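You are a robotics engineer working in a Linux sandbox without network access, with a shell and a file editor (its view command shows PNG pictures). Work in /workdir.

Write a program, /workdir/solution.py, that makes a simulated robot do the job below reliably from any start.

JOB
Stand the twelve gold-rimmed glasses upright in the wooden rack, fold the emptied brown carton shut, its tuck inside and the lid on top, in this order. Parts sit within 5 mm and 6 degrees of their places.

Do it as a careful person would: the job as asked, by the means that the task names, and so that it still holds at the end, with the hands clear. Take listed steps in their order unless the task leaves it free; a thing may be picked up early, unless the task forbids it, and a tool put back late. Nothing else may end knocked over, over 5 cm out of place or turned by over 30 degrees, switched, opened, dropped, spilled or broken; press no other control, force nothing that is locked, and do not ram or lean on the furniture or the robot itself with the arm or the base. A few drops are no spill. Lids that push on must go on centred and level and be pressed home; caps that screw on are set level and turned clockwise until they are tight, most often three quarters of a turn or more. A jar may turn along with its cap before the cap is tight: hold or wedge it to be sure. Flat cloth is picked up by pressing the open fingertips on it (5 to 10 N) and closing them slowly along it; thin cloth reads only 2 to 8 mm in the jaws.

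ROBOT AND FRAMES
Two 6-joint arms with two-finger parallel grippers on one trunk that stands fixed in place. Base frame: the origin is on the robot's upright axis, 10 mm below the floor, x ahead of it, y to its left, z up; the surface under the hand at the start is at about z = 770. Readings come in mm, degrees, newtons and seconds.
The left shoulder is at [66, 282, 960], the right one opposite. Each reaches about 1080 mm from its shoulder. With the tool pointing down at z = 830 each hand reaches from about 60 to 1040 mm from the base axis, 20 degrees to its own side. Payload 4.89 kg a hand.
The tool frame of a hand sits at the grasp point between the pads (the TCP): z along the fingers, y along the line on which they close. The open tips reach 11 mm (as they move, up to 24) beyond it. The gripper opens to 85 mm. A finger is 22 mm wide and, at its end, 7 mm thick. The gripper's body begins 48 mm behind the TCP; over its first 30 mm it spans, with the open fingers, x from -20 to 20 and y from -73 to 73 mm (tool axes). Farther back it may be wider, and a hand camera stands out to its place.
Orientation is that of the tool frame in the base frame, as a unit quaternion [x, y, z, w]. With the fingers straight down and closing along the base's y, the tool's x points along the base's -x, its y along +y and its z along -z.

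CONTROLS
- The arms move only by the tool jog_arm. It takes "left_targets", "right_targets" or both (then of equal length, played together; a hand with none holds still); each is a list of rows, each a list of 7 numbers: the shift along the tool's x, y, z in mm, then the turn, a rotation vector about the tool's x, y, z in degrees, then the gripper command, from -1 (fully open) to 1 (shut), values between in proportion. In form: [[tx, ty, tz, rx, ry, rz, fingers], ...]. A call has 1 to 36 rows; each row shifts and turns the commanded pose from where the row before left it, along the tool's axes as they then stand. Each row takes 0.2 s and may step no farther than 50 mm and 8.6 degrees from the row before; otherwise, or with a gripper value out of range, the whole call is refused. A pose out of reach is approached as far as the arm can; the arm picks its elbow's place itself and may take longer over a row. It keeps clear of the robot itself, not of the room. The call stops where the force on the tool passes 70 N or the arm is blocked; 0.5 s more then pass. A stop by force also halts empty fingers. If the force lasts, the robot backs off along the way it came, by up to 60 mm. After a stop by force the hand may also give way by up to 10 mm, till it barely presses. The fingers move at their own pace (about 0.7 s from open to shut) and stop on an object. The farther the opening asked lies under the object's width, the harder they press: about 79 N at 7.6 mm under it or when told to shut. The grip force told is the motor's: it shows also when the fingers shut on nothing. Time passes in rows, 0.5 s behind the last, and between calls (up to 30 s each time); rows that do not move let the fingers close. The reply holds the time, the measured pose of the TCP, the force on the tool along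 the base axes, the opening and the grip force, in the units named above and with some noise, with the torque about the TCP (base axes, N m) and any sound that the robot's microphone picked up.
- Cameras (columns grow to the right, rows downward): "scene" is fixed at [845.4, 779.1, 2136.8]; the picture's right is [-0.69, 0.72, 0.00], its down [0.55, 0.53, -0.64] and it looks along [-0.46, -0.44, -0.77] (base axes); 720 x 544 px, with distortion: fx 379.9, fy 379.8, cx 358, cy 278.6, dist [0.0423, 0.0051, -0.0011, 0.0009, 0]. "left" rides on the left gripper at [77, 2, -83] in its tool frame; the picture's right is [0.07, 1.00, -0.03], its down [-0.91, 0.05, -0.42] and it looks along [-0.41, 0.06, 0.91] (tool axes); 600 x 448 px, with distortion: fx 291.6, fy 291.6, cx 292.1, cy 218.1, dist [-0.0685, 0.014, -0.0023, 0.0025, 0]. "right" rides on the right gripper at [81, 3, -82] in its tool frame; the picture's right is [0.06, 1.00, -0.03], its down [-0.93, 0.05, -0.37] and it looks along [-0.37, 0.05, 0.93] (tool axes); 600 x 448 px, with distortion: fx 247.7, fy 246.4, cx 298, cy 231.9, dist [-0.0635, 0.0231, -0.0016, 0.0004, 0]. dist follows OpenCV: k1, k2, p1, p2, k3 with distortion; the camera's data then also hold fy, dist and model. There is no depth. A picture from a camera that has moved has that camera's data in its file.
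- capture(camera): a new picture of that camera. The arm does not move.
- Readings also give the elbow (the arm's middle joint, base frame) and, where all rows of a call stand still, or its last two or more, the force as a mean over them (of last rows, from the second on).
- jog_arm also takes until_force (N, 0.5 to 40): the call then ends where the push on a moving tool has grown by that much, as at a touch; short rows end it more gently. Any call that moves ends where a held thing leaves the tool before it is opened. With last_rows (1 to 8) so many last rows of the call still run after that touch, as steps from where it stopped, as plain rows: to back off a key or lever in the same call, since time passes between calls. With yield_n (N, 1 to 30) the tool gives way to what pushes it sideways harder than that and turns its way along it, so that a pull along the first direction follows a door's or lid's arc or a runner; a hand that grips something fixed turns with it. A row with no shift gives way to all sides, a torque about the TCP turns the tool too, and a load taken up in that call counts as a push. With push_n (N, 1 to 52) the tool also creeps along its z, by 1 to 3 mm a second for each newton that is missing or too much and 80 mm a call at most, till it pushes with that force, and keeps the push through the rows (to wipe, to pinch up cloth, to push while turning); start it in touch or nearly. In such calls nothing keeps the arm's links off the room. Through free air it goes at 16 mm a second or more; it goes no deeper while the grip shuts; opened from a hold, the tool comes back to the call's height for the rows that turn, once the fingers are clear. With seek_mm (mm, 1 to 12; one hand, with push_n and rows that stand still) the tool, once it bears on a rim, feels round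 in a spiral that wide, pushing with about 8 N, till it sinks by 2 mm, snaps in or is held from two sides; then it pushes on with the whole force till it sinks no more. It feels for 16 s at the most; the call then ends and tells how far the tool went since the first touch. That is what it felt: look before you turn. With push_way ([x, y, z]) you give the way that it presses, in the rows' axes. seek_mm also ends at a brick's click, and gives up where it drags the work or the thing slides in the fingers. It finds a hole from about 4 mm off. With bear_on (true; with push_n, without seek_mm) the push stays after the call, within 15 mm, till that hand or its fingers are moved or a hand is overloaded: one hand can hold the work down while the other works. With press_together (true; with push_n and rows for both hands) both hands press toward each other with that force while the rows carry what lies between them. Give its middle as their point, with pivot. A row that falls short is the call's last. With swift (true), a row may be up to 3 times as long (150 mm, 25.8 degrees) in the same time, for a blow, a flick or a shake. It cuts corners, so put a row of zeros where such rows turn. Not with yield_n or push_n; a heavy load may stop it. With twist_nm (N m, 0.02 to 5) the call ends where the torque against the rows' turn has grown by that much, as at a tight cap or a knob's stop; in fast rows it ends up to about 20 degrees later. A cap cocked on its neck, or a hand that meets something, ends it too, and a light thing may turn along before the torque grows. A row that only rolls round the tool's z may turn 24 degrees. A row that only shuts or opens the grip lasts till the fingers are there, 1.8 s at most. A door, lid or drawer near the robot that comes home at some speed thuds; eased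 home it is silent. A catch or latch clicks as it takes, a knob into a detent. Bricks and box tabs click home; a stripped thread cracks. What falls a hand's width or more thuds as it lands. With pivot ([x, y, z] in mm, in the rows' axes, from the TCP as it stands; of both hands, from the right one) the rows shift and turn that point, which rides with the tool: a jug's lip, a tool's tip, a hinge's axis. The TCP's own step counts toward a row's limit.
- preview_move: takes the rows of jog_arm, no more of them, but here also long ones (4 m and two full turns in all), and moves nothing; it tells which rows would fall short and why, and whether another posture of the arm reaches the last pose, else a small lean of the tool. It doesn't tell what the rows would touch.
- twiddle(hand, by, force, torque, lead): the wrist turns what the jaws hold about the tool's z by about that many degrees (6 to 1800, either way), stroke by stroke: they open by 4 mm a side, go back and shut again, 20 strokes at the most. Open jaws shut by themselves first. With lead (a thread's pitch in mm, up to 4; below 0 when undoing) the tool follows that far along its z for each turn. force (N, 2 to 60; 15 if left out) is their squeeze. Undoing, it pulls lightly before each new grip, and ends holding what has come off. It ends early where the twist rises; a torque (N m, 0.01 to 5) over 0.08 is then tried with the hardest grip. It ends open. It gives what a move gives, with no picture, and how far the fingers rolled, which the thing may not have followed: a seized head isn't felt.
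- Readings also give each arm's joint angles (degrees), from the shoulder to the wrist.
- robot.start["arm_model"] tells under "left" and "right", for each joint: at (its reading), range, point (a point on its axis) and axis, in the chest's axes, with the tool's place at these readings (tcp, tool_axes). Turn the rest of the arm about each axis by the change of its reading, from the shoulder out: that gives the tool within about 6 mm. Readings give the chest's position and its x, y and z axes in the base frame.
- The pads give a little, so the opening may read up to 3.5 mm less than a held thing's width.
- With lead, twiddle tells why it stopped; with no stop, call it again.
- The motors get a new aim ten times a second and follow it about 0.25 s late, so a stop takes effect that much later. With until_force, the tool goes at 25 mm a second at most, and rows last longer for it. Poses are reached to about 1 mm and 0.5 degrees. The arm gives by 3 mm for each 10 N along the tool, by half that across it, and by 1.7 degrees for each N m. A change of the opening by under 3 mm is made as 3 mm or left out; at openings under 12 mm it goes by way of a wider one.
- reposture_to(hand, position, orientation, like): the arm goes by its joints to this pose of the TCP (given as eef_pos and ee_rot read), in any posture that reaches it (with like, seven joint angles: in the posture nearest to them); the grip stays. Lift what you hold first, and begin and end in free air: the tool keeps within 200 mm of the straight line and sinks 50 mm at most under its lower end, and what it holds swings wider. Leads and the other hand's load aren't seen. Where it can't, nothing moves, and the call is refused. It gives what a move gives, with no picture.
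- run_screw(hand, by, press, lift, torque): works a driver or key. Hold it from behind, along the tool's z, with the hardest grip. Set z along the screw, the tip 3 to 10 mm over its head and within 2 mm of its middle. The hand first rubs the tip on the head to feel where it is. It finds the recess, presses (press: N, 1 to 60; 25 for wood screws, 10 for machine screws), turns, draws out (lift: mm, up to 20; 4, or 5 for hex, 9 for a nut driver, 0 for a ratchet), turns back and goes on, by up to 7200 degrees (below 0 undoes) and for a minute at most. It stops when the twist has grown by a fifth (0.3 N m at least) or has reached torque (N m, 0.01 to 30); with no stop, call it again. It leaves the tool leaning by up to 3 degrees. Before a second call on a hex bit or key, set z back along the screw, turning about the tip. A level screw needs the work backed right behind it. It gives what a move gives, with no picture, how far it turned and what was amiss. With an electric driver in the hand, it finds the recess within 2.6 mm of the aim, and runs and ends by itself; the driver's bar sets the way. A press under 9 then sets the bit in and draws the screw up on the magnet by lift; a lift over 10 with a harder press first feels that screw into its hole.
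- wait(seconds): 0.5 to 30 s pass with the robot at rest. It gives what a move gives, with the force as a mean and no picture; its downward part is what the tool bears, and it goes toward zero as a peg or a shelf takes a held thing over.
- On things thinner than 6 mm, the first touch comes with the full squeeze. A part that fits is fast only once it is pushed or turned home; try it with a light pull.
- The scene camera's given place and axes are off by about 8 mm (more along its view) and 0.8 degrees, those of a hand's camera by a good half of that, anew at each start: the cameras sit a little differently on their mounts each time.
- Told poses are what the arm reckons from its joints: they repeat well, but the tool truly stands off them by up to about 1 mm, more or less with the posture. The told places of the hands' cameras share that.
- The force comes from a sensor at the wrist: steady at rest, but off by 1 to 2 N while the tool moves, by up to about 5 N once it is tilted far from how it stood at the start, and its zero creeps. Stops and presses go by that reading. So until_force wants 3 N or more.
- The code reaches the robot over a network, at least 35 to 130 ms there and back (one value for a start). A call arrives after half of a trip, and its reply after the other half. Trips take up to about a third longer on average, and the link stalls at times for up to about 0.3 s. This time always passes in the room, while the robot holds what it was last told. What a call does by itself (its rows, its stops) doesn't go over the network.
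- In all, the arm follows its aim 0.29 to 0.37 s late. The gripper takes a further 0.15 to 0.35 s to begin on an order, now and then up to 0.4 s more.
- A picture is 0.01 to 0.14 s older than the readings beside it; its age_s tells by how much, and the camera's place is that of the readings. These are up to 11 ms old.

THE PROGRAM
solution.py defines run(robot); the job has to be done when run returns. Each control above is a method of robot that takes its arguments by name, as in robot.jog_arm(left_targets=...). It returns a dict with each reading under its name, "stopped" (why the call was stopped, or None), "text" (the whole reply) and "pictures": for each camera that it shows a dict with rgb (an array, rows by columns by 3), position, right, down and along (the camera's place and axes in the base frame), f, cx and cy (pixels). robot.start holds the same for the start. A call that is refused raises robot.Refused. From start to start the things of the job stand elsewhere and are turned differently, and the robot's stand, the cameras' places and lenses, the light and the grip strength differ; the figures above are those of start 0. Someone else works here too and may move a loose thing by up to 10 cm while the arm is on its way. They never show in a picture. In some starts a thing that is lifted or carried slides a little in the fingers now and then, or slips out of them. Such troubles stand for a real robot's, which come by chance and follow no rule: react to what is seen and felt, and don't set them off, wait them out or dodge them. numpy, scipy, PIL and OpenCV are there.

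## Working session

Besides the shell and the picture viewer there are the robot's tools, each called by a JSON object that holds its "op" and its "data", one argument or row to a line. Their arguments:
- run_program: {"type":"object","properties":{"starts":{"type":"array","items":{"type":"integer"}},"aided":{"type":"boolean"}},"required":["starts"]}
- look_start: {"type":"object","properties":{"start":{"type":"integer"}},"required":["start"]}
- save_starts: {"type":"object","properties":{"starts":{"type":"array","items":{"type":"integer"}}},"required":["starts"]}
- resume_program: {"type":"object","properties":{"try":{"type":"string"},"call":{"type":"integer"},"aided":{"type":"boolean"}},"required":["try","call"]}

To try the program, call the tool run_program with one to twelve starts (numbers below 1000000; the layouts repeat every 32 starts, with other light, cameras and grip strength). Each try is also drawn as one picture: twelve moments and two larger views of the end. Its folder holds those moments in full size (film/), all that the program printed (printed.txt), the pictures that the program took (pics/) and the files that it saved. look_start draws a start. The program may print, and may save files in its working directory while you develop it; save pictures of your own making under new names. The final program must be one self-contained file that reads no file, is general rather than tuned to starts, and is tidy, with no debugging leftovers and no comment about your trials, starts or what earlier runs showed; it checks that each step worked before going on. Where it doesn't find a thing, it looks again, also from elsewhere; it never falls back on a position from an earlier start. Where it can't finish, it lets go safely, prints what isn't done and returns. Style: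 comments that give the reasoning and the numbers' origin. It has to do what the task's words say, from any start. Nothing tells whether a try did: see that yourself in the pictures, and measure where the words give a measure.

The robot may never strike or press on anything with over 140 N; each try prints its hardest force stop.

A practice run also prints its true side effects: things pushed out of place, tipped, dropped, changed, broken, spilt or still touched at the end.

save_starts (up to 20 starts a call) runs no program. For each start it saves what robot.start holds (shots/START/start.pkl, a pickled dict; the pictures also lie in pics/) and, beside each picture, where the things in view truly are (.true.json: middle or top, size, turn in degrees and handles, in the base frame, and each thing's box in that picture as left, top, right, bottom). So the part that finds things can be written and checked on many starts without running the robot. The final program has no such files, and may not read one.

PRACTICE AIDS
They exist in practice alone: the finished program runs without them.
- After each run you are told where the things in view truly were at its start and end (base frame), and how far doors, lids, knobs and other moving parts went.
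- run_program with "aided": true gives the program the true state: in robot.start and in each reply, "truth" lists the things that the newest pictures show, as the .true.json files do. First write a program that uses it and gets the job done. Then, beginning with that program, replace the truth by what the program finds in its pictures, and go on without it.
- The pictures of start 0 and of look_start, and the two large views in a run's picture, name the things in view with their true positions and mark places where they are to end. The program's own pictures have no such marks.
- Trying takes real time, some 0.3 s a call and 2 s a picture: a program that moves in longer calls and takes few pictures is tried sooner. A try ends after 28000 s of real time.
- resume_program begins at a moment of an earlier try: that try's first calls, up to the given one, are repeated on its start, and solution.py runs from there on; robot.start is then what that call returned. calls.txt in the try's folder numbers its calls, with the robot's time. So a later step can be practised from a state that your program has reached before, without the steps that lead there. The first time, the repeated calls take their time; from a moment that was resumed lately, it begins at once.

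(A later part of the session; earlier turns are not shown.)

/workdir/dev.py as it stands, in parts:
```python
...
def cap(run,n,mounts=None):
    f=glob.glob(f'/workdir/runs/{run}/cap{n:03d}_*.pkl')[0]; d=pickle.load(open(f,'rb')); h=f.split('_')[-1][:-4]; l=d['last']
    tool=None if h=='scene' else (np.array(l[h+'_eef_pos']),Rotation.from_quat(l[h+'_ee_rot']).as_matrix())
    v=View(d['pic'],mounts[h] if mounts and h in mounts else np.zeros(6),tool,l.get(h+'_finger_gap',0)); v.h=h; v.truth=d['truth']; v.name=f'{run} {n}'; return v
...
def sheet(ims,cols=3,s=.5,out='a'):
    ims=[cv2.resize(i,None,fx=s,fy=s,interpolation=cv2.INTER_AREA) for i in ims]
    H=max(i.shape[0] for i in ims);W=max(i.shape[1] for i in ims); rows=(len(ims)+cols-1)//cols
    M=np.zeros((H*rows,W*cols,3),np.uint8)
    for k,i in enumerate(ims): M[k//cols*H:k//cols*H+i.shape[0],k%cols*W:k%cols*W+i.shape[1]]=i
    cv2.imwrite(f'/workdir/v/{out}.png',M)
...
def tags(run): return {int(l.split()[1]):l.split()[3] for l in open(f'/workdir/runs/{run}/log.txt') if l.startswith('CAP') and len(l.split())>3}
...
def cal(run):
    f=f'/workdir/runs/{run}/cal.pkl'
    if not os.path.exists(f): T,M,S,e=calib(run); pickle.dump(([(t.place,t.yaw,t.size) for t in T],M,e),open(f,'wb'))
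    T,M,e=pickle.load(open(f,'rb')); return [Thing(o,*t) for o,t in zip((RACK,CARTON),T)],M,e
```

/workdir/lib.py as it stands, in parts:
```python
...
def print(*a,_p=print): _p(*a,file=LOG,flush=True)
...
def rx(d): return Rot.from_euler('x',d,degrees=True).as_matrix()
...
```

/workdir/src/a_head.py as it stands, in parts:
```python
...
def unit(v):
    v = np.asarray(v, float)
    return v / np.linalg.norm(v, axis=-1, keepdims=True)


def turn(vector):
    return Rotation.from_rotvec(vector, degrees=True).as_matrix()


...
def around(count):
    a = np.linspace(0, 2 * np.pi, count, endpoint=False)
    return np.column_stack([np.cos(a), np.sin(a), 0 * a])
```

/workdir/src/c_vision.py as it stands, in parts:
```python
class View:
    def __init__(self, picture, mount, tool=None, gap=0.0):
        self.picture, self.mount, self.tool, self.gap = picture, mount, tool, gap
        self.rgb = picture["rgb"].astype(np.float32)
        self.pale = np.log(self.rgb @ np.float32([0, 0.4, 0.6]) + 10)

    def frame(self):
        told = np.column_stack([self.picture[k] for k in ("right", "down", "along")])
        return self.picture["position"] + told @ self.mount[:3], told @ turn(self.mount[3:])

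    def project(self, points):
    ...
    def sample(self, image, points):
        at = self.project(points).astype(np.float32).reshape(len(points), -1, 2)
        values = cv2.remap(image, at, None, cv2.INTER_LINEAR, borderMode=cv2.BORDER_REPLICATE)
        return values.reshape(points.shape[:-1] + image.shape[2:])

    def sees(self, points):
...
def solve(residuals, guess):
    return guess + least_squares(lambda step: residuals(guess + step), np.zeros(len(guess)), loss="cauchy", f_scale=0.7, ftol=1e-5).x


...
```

View /workdir/v/a.png

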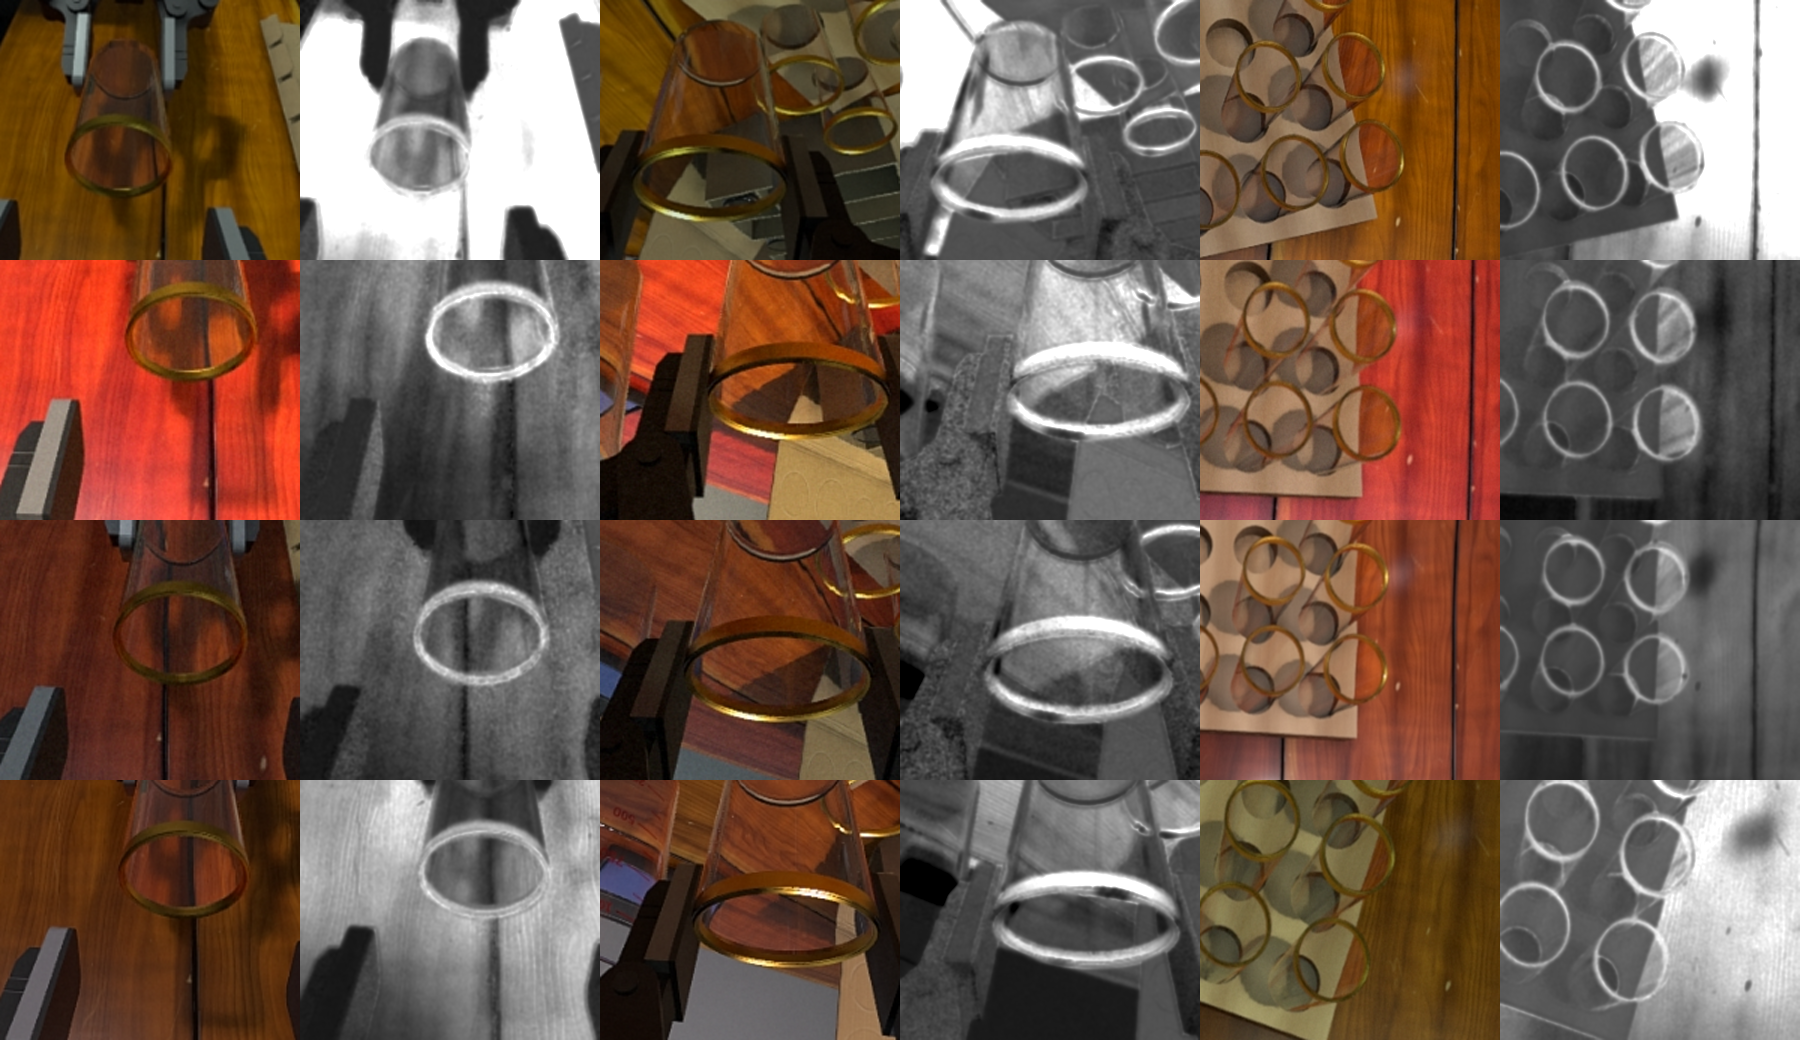

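```bash
cd /workdir && python - <<'E'
s=open('src/c_vision.py').read()
s=s.replace("""0.6]) + 10)
""","""0.6]) + 10)
        self.gold = np.log(cv2.GaussianBlur(self.rgb, None, 0.7) + 8) @ np.float32(GOLD)
""",1)
s+='''

GOLD=[-0.3,1,-0.7]
def rim_pixels(view, centre, axis, size):
    first = unit(np.cross(axis, [0.8, 0.36, 0.48]))
    circle = around(48) @ np.array([first, np.cross(axis, first), axis])
    pixels = view.project(centre + size * (21.9 * circle - 1.5 * axis))
    return pixels, unit(np.roll(pixels, 1, 0) - np.roll(pixels, -1, 0))[:, ::-1] * [1, -1], view.sees(centre + 22 * size * circle)


def find_rim(view, centre, size, spread, axis=Z, play=(50, 50, 0.1, 0.1)):
    eye, axes = view.frame()
    per_mm = view.picture["f"] / ((centre - eye) @ axes[:, 2])
    gold = cv2.GaussianBlur(view.gold, None, 0.6 * per_mm)

    def contrast(pixels, across):
        def read(mm):
            at = (pixels + mm * per_mm * across).astype(np.float32)
            return cv2.remap(gold, at, None, cv2.INTER_LINEAR, borderMode=cv2.BORDER_REPLICATE)
        a, b = read(0) - read(-3.5), read(0) - read(3.5)
        return 0.75 * np.minimum(a, b) + 0.25 * np.maximum(a, b)

    pixels, across, seen = rim_pixels(view, centre, axis, size)
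    if seen.sum() < 12:
        return centre, axis, 0.0
    shifts = np.mgrid[-spread:spread + 1, -spread:spread + 1].reshape(2, -1).T
    shifts = shifts[np.linalg.norm(shifts, axis=1) <= spread] @ (axes.T[:2] if play[2] > 1 else np.eye(3)[:2])
    moved = pixels[seen] + (view.project(centre + shifts) - view.project(centre))[:, None]
    v = np.r_[shifts[np.clip(contrast(moved, across[seen]), -0.15, 0.15).mean(1).argmax()], 0, 0, 0]
    posed = lambda v: (centre + v[:3], turn(v[3:]) @ axis)
    for reach in (3, 2):
        pixels, across, seen = rim_pixels(view, *posed(v), size)
        offsets = np.arange(-reach, reach + 0.1, 0.2) * per_mm
        strength = contrast(pixels[:, None] + offsets[:, None] * across[:, None], across[:, None])
        hits = pixels + offsets[strength.argmax(1), None] * across
        weight = seen * np.clip(strength.max(1) / 0.1, 0, 1) / per_mm * 1.5
        v = solve(lambda v: np.r_[weight * np.sum((rim_pixels(view, *posed(v), size)[0] - hits) * across, 1),
                                  0.7 * v / np.r_[play, play[3], play[3]]], v)
    pixels, across, seen = rim_pixels(view, *posed(v), size)
    return (*posed(v), np.clip(contrast(pixels[None], across)[0, seen] / 0.15, -1, 1).sum() / max(seen.sum(), 12))
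'''
open('src/c_vision.py','w').write(s)
E
cat > t13.py <<'E'
exec(open('dev.py').read())
for GOLD in ([0,1,-1],[-.3,1,-.7],[-.5,1.3,-.8]):
  R={}
  for s in (0,5,6,7,12,16,21):
    run=f'059_start{s}' if s else '014_start0'; (K,C),M,e=cal(run); sc=K.size; GH=63.3*sc
    for n,g in tags(run).items():
        if n not in (2,3,4,34,38,39,45,46,52,53,59,60,66,67,73,74,77,12,16,20): continue
        v=cap(run,n,M); gl=[t for t in v.truth if 'gold' in t['name']]
        def near(p): return min(gl,key=lambda t:np.linalg.norm(t['centre']-p))
        if n<=4:
            for i in range(3):
                for j in range(4):
                    p=C.at(52.8*(i-1),51.3*(j-1.5),65.3)
                    if v.sees(p+22*around(12)).mean()<.7: continue
                    c,a,q=find_rim(v,p,sc,6); R.setdefault(('cell',(i+j)%2),[]).append([*(c-near(p)['centre'])[:2],0,q])
        if n in(3,34,77):
            for i in range(3):
                for j in range(4):
                    p=K.at(61.8*(i-1),61.8*(j-1.5),71.3)
                    if v.sees(p+22*around(12)).mean()<.7: continue
                    c,a,q=find_rim(v,p,sc,8); t=near(p-Z*GH/2); R.setdefault(('pocket',np.linalg.norm(t['centre']-p)<40),[]).append([*(c-t['centre'])[:2],0,q])
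        if g in('offer','carry'):
            p,Q=v.tool
            if g=='offer': a=rx(-5)@-Y; c0=np.array([440,20,K.place[2]+125])+a*GH/2
            elif v.h==RIGHT: a=Z; c0=p+5*Q[:,2]
            else: a=Z; c0=p+6*Z
            c,a,q=find_rim(v,c0,sc,10,a,(5,5,5,5)); t=near(c0-a*GH/2)
            if np.linalg.norm(t['centre']-c0)<50: R.setdefault((g,v.h),[]).append([*((c-a*GH/2-t['centre'])@Q)[:2],np.degrees(np.arccos(a[2]))-t['tilt'],q])
  print(GOLD)
  for k,r in R.items(): r=np.array(r); print('  ',k,len(r),'mean',r[:,:3].mean(0),'sd',r[:,:3].std(0),'max',np.abs(r[:,:3]).max(0),'q',np.percentile(r[:,3],[0,5,50,100]))
E
python t13.py
```

```text
[0, 1, -1]
   ('cell', 0) 121 mean [-0.85  0.33  0.  ] sd [1.2  0.88 0.  ] max [4.65 3.46 0.  ] q [-0.12 -0.    0.16  0.43]
   ('cell', 1) 119 mean [-1.19 -0.31  0.  ] sd [1.01 0.71 0.  ] max [3.72 2.04 0.  ] q [0.48 0.58 0.9  1.  ]
   ('pocket', np.False_) 84 mean [ -12.29 -161.49    0.  ] sd [53.05 87.67  0.  ] max [132.05 336.14   0.  ] q [-0.06 -0.04  0.    0.19]
   ('carry', 'left') 21 mean [-1.51  0.23  0.77] sd [1.29 1.37 1.33] max [3.83 2.64 3.39] q [0.91 0.93 1.   1.  ]
   ('pocket', np.True_) 60 mean [0.08 0.2  0.  ] sd [0.61 0.89 0.  ] max [1.84 2.6  0.  ] q [0.62 0.82 0.99 1.  ]
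   ('offer', 'right') 41 mean [-0.63 -0.16 -0.8 ] sd [2.44 0.65 1.3 ] max [13.53  2.4   3.55] q [0.17 0.22 1.   1.  ]
   ('carry', 'right') 41 mean [1.22 0.2  0.6 ] sd [1.16 0.39 0.81] max [4.57 1.11 2.55] q [0.77 0.9  0.96 1.  ]
[-0.3, 1, -0.7]
   ('cell', 0) 121 mean [-0.84  0.17  0.  ] sd [1.13 0.83 0.  ] max [4.52 2.79 0.  ] q [-0.08 -0.02  0.1   0.33]
   ('cell', 1) 119 mean [-1.04 -0.19  0.  ] sd [0.92 0.64 0.  ] max [3.65 2.07 0.  ] q [0.34 0.44 0.83 1.  ]
   ('pocket', np.False_) 84 mean [ -11.32 -161.7     0.  ] sd [53.23 88.12  0.  ] max [131.45 337.99   0.  ] q [-0.06 -0.03  0.01  0.12]
   ('carry', 'left') 21 mean [-2.31  0.54  1.33] sd [1.4  0.92 2.13] max [5.22 2.01 5.66] q [0.93 0.99 1.   1.  ]
   ('pocket', np.True_) 60 mean [0.14 0.08 0.  ] sd [0.6  0.91 0.  ] max [1.57 2.19 0.  ] q [0.62 0.8  0.98 1.  ]
   ('offer', 'right') 41 mean [-0.6  -0.11 -0.52] sd [2.76 0.55 1.24] max [12.67  1.16  3.57] q [0.13 0.21 0.96 1.  ]
   ('carry', 'right') 41 mean [1.09 0.19 0.6 ] sd [1.15 0.41 0.79] max [3.9 1.1 2.6] q [0.82 0.84 0.96 1.  ]
[-0.5, 1.3, -0.8]
   ('cell', 0) 121 mean [-0.85  0.29  0.  ] sd [1.23 1.19 0.  ] max [5.85 7.99 0.  ] q [-0.09 -0.03  0.09  0.35]
   ('cell', 1) 119 mean [-0.98 -0.11  0.  ] sd [0.9  0.63 0.  ] max [3.7  2.06 0.  ] q [0.37 0.49 0.85 1.  ]
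   ('pocket', np.False_) 84 mean [ -11.11 -161.12    0.  ] sd [53.12 87.82  0.  ] max [130.65 337.59   0.  ] q [-0.1  -0.04  0.01  0.13]
   ('carry', 'left') 21 mean [-2.69  0.58  1.61] sd [1.52 0.8  2.38] max [6.11 1.61 7.71] q [0.93 1.   1.   1.  ]
   ('pocket', np.True_) 60 mean [0.17 0.02 0.  ] sd [0.58 0.92 0.  ] max [1.37 2.08 0.  ] q [0.66 0.82 0.98 1.  ]
   ('offer', 'right') 41 mean [-0.65 -0.11 -0.6 ] sd [2.61 0.52 1.17] max [12.06  1.5   3.69] q [0.12 0.21 0.96 1.  ]
   ('carry', 'right') 41 mean [1.   0.19 0.65] sd [1.23 0.42 0.82] max [3.71 1.13 2.96] q [0.81 0.83 0.95 1.  ]
```

```bash
cd /workdir && python - <<'E'
s=open('src/c_vision.py').read()
s=s.replace("    pixels = view.project(centre + size * (21.9 * circle - 1.5 * axis))","    facing = circle @ unit(view.frame()[0] - centre)\n    pixels = view.project(centre + size * (RR * circle - (1.5 + KK * facing[:, None]) * axis))").replace("GOLD=[-0.3,1,-0.7]","GOLD=[-0.1,1,-0.9]; RR=21.9; KK=0")
open('src/c_vision.py','w').write(s)
E
cat > t14.py <<'E'
exec(open('dev.py').read())
VV=[]
for s in (0,5,6,7,12,16,21):
    run=f'059_start{s}' if s else '014_start0'; (K,C),M,e=cal(run)
    VV+=[(K,g,cap(run,n,M)) for n,g in tags(run).items() if g in('carry','hover','placed') and (n>34 or g=='carry')]
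for RR,KK in ((21.9,0),(21.9,.6),(22.3,0),(22.3,.6),(22.3,-.6)):
  R={}
  for K,g,v in VV:
        sc=K.size; GH=63.3*sc; gl=[t for t in v.truth if 'gold' in t['name']]
        def near(p): return min(gl,key=lambda t:np.linalg.norm(t['centre']-p))
        p,Q=v.tool; a=Z; c0=p+5*Q[:,2] if v.h==RIGHT else p+6*Z
        if g=='placed': c0=c0-90*Z
        c,a,q=find_rim(v,c0,sc,10,a,(5,5,5,8)); t=near(c0-a*GH/2); x=unit(Q[:,0]*[1,1,0]); F=np.c_[x,np.cross(Z,x),Z]
        if np.linalg.norm(t['centre']-c0)<50: R.setdefault((g,v.h),[]).append([*((c-a*GH/2-t['centre'])@F),*np.degrees(a@F)[:2],*((c0-t['centre'])@F)[:2]])
  print(RR,KK)
  for k,r in R.items(): r=np.array(r); print('  ',k,len(r),'mean',np.median(r,0),'sd',r.std(0))
E
python t14.py
```

```text
21.9 0
   ('carry', 'left') 42 mean [-2.17 -0.79 -0.45  2.43 -0.02 -0.05 -0.1 ] sd [1.64 1.54 0.74 2.57 1.83 0.9  0.59]
   ('carry', 'right') 41 mean [ 1.37 -0.09 -0.1   0.91  0.33  0.24  0.37] sd [1.54 0.38 0.72 0.87 0.54 1.08 0.46]
   ('hover', 'right') 41 mean [ 2.06 -0.41 -0.16  0.54  0.68  0.15  0.31] sd [1.85 0.61 0.89 1.2  0.51 0.96 0.44]
   ('placed', 'right') 41 mean [-0.21 -0.13 -1.66  0.82  0.35  0.35  0.46] sd [1.84 1.04 1.54 1.63 1.51 0.98 0.54]
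21.9 0.6
   ('carry', 'left') 42 mean [-1.66 -0.37 -0.27  1.97 -0.41 -0.05 -0.1 ] sd [1.55 1.58 0.78 2.49 1.79 0.9  0.59]
   ('carry', 'right') 41 mean [ 1.8  -0.13 -0.14 -0.55  0.35  0.24  0.37] sd [1.51 0.38 0.72 0.88 0.53 1.08 0.46]
   ('hover', 'right') 41 mean [ 2.9  -0.35 -0.16 -1.03  0.6   0.15  0.31] sd [1.82 0.62 0.9  1.2  0.5  0.96 0.44]
   ('placed', 'right') 41 mean [ 0.29 -0.1  -1.69 -0.18  0.3   0.35  0.46] sd [1.62 1.05 1.33 1.55 1.55 0.98 0.54]
22.3 0
   ('carry', 'left') 42 mean [-3.1  -0.48 -0.12  3.09 -0.45 -0.05 -0.1 ] sd [2.36 2.29 0.76 3.32 2.74 0.9  0.59]
   ('carry', 'right') 41 mean [-0.43 -0.16 -0.9   0.9   0.35  0.24  0.37] sd [1.48 0.39 0.74 0.9  0.54 1.08 0.46]
   ('hover', 'right') 41 mean [ 0.72 -0.32 -0.75  0.43  0.62  0.15  0.31] sd [1.79 0.62 0.98 1.18 0.49 0.96 0.44]
   ('placed', 'right') 41 mean [-2.01 -0.29 -4.14  0.75  0.32  0.35  0.46] sd [1.85 1.04 1.57 1.61 1.53 0.98 0.54]
22.3 0.6
   ('carry', 'left') 42 mean [-3.03 -0.89 -0.09  2.82 -0.02 -0.05 -0.1 ] sd [2.17 2.27 0.74 2.95 2.78 0.9  0.59]
   ('carry', 'right') 41 mean [ 0.19 -0.17 -0.89 -0.46  0.37  0.24  0.37] sd [1.51 0.38 0.77 0.95 0.52 1.08 0.46]
   ('hover', 'right') 41 mean [ 1.25 -0.4  -0.77 -1.01  0.65  0.15  0.31] sd [1.77 0.61 0.97 1.18 0.46 0.96 0.44]
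   ('placed', 'right') 41 mean [-1.55 -0.21 -4.1  -0.18  0.34  0.35  0.46] sd [2.1  1.03 1.81 1.77 1.55 0.98 0.54]
22.3 -0.6
   ('carry', 'left') 42 mean [-3.35 -0.99 -0.24  3.9   0.42 -0.05 -0.1 ] sd [2.22 2.3  0.69 3.49 2.7  0.9  0.59]
   ('carry', 'right') 41 mean [-1.04 -0.14 -0.83  2.1   0.41  0.24  0.37] sd [1.5  0.4  0.76 0.89 0.56 1.08 0.46]
   ('hover', 'right') 41 mean [-0.15 -0.34 -0.78  1.67  0.74  0.15  0.31] sd [1.87 0.61 1.03 1.2  0.52 0.96 0.44]
   ('placed', 'right') 41 mean [-2.49 -0.22 -4.08  1.55  0.24  0.35  0.46] sd [2.29 1.03 2.07 1.71 1.48 0.98 0.54]
```

```bash
cd /workdir && sed -e 's/for RR,KK in .*/for RR,KK in ((22.15,.4),):/' -e 's/R.setdefault((g,v.h),/R.setdefault((g,v.h,v.name.split()[0]),/' -e "s/g in('carry','hover','placed') and (n>34 or g=='carry')/g in('carry',) and n>34/" t14.py > t15.py && python t15.py; grep -A1 "right offer" runs/059_start*/log.txt | grep "glass off" | sed 's/.*\[\(.*\)\].*/\1/' | python -c "
import sys,numpy as np; a=np.loadtxt(sys.stdin); print(a.mean(0),a.std(0),abs(a).max(0))"
```

```text
22.15 0.4
   ('carry', 'right', '014_start0') 5 mean [ 0.58 -0.41 -1.3  -0.17  0.72 -0.77 -0.04] sd [0.7  0.39 0.33 1.19 0.31 0.61 0.48]
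   ('carry', 'right', '059_start5') 6 mean [ 1.01 -0.81 -0.38 -0.65  0.97  0.29  0.44] sd [1.13 0.42 0.22 0.57 0.67 1.64 0.61]
   ('carry', 'right', '059_start6') 6 mean [ 2.15  0.06  0.23 -0.52 -0.03  0.69  0.08] sd [1.03 0.3  0.53 0.38 0.64 0.9  0.4 ]
   ('carry', 'right', '059_start7') 6 mean [ 1.68 -0.19 -1.14  0.02  0.19  0.31  0.08] sd [1.52 0.2  0.67 1.05 0.28 0.49 0.44]
   ('carry', 'right', '059_start12') 6 mean [-0.73 -0.21 -1.47  0.56  0.47 -0.44  0.48] sd [0.96 0.14 0.52 0.87 0.31 0.51 0.29]
   ('carry', 'right', '059_start16') 6 mean [ 0.15  0.16 -0.48  0.49  0.38  0.34  0.56] sd [1.13 0.25 0.43 0.77 0.56 1.13 0.14]
   ('carry', 'right', '059_start21') 6 mean [ 1.23 -0.3  -0.44 -0.09  0.2  -0.11  0.43] sd [0.92 0.33 0.42 0.41 0.33 0.66 0.3 ]
[0.25       0.13888889 0.19444444] [0.59511904 1.15836997 1.24319133] [1. 3. 3.]
```

```bash
cd /workdir && sed -i 's/RR=21.9; KK=0/RR=22.15; KK=.4/' src/c_vision.py && cat > t16.py <<'E'
exec(open('dev.py').read())
ims=[]
for s in (0,5,7,12,21):
    run=f'059_start{s}' if s else '014_start0'; (K,C),M,e=cal(run); sc=K.size
    for n in (35,36,42,43,49,50,56,57,63,64):
        v=cap(run,n,M); p,Q=v.tool; p=p+Q@[-11,0,22]
        t=min([t for t in v.truth if 'gold' in t['name']],key=lambda t:np.linalg.norm((t['centre']-p)[:2])); c=t['centre']+Z*31.6*sc
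        g=np.arange(-30,30,1/3)*sc; im=v.sample(v.rgb,c-g[:,None,None]*X-g[None,:,None]*Y)
        im=(255*(im/255)**.6)[:,:,::-1].astype(np.uint8).copy()
        for a in around(4): cv2.circle(im,tuple((90+54*a[:2]).astype(int)),1,(0,255,0),-1)
        ims.append(im)
sheet(ims,10,1)
E
python t16.py
```

```text
(no output)
```

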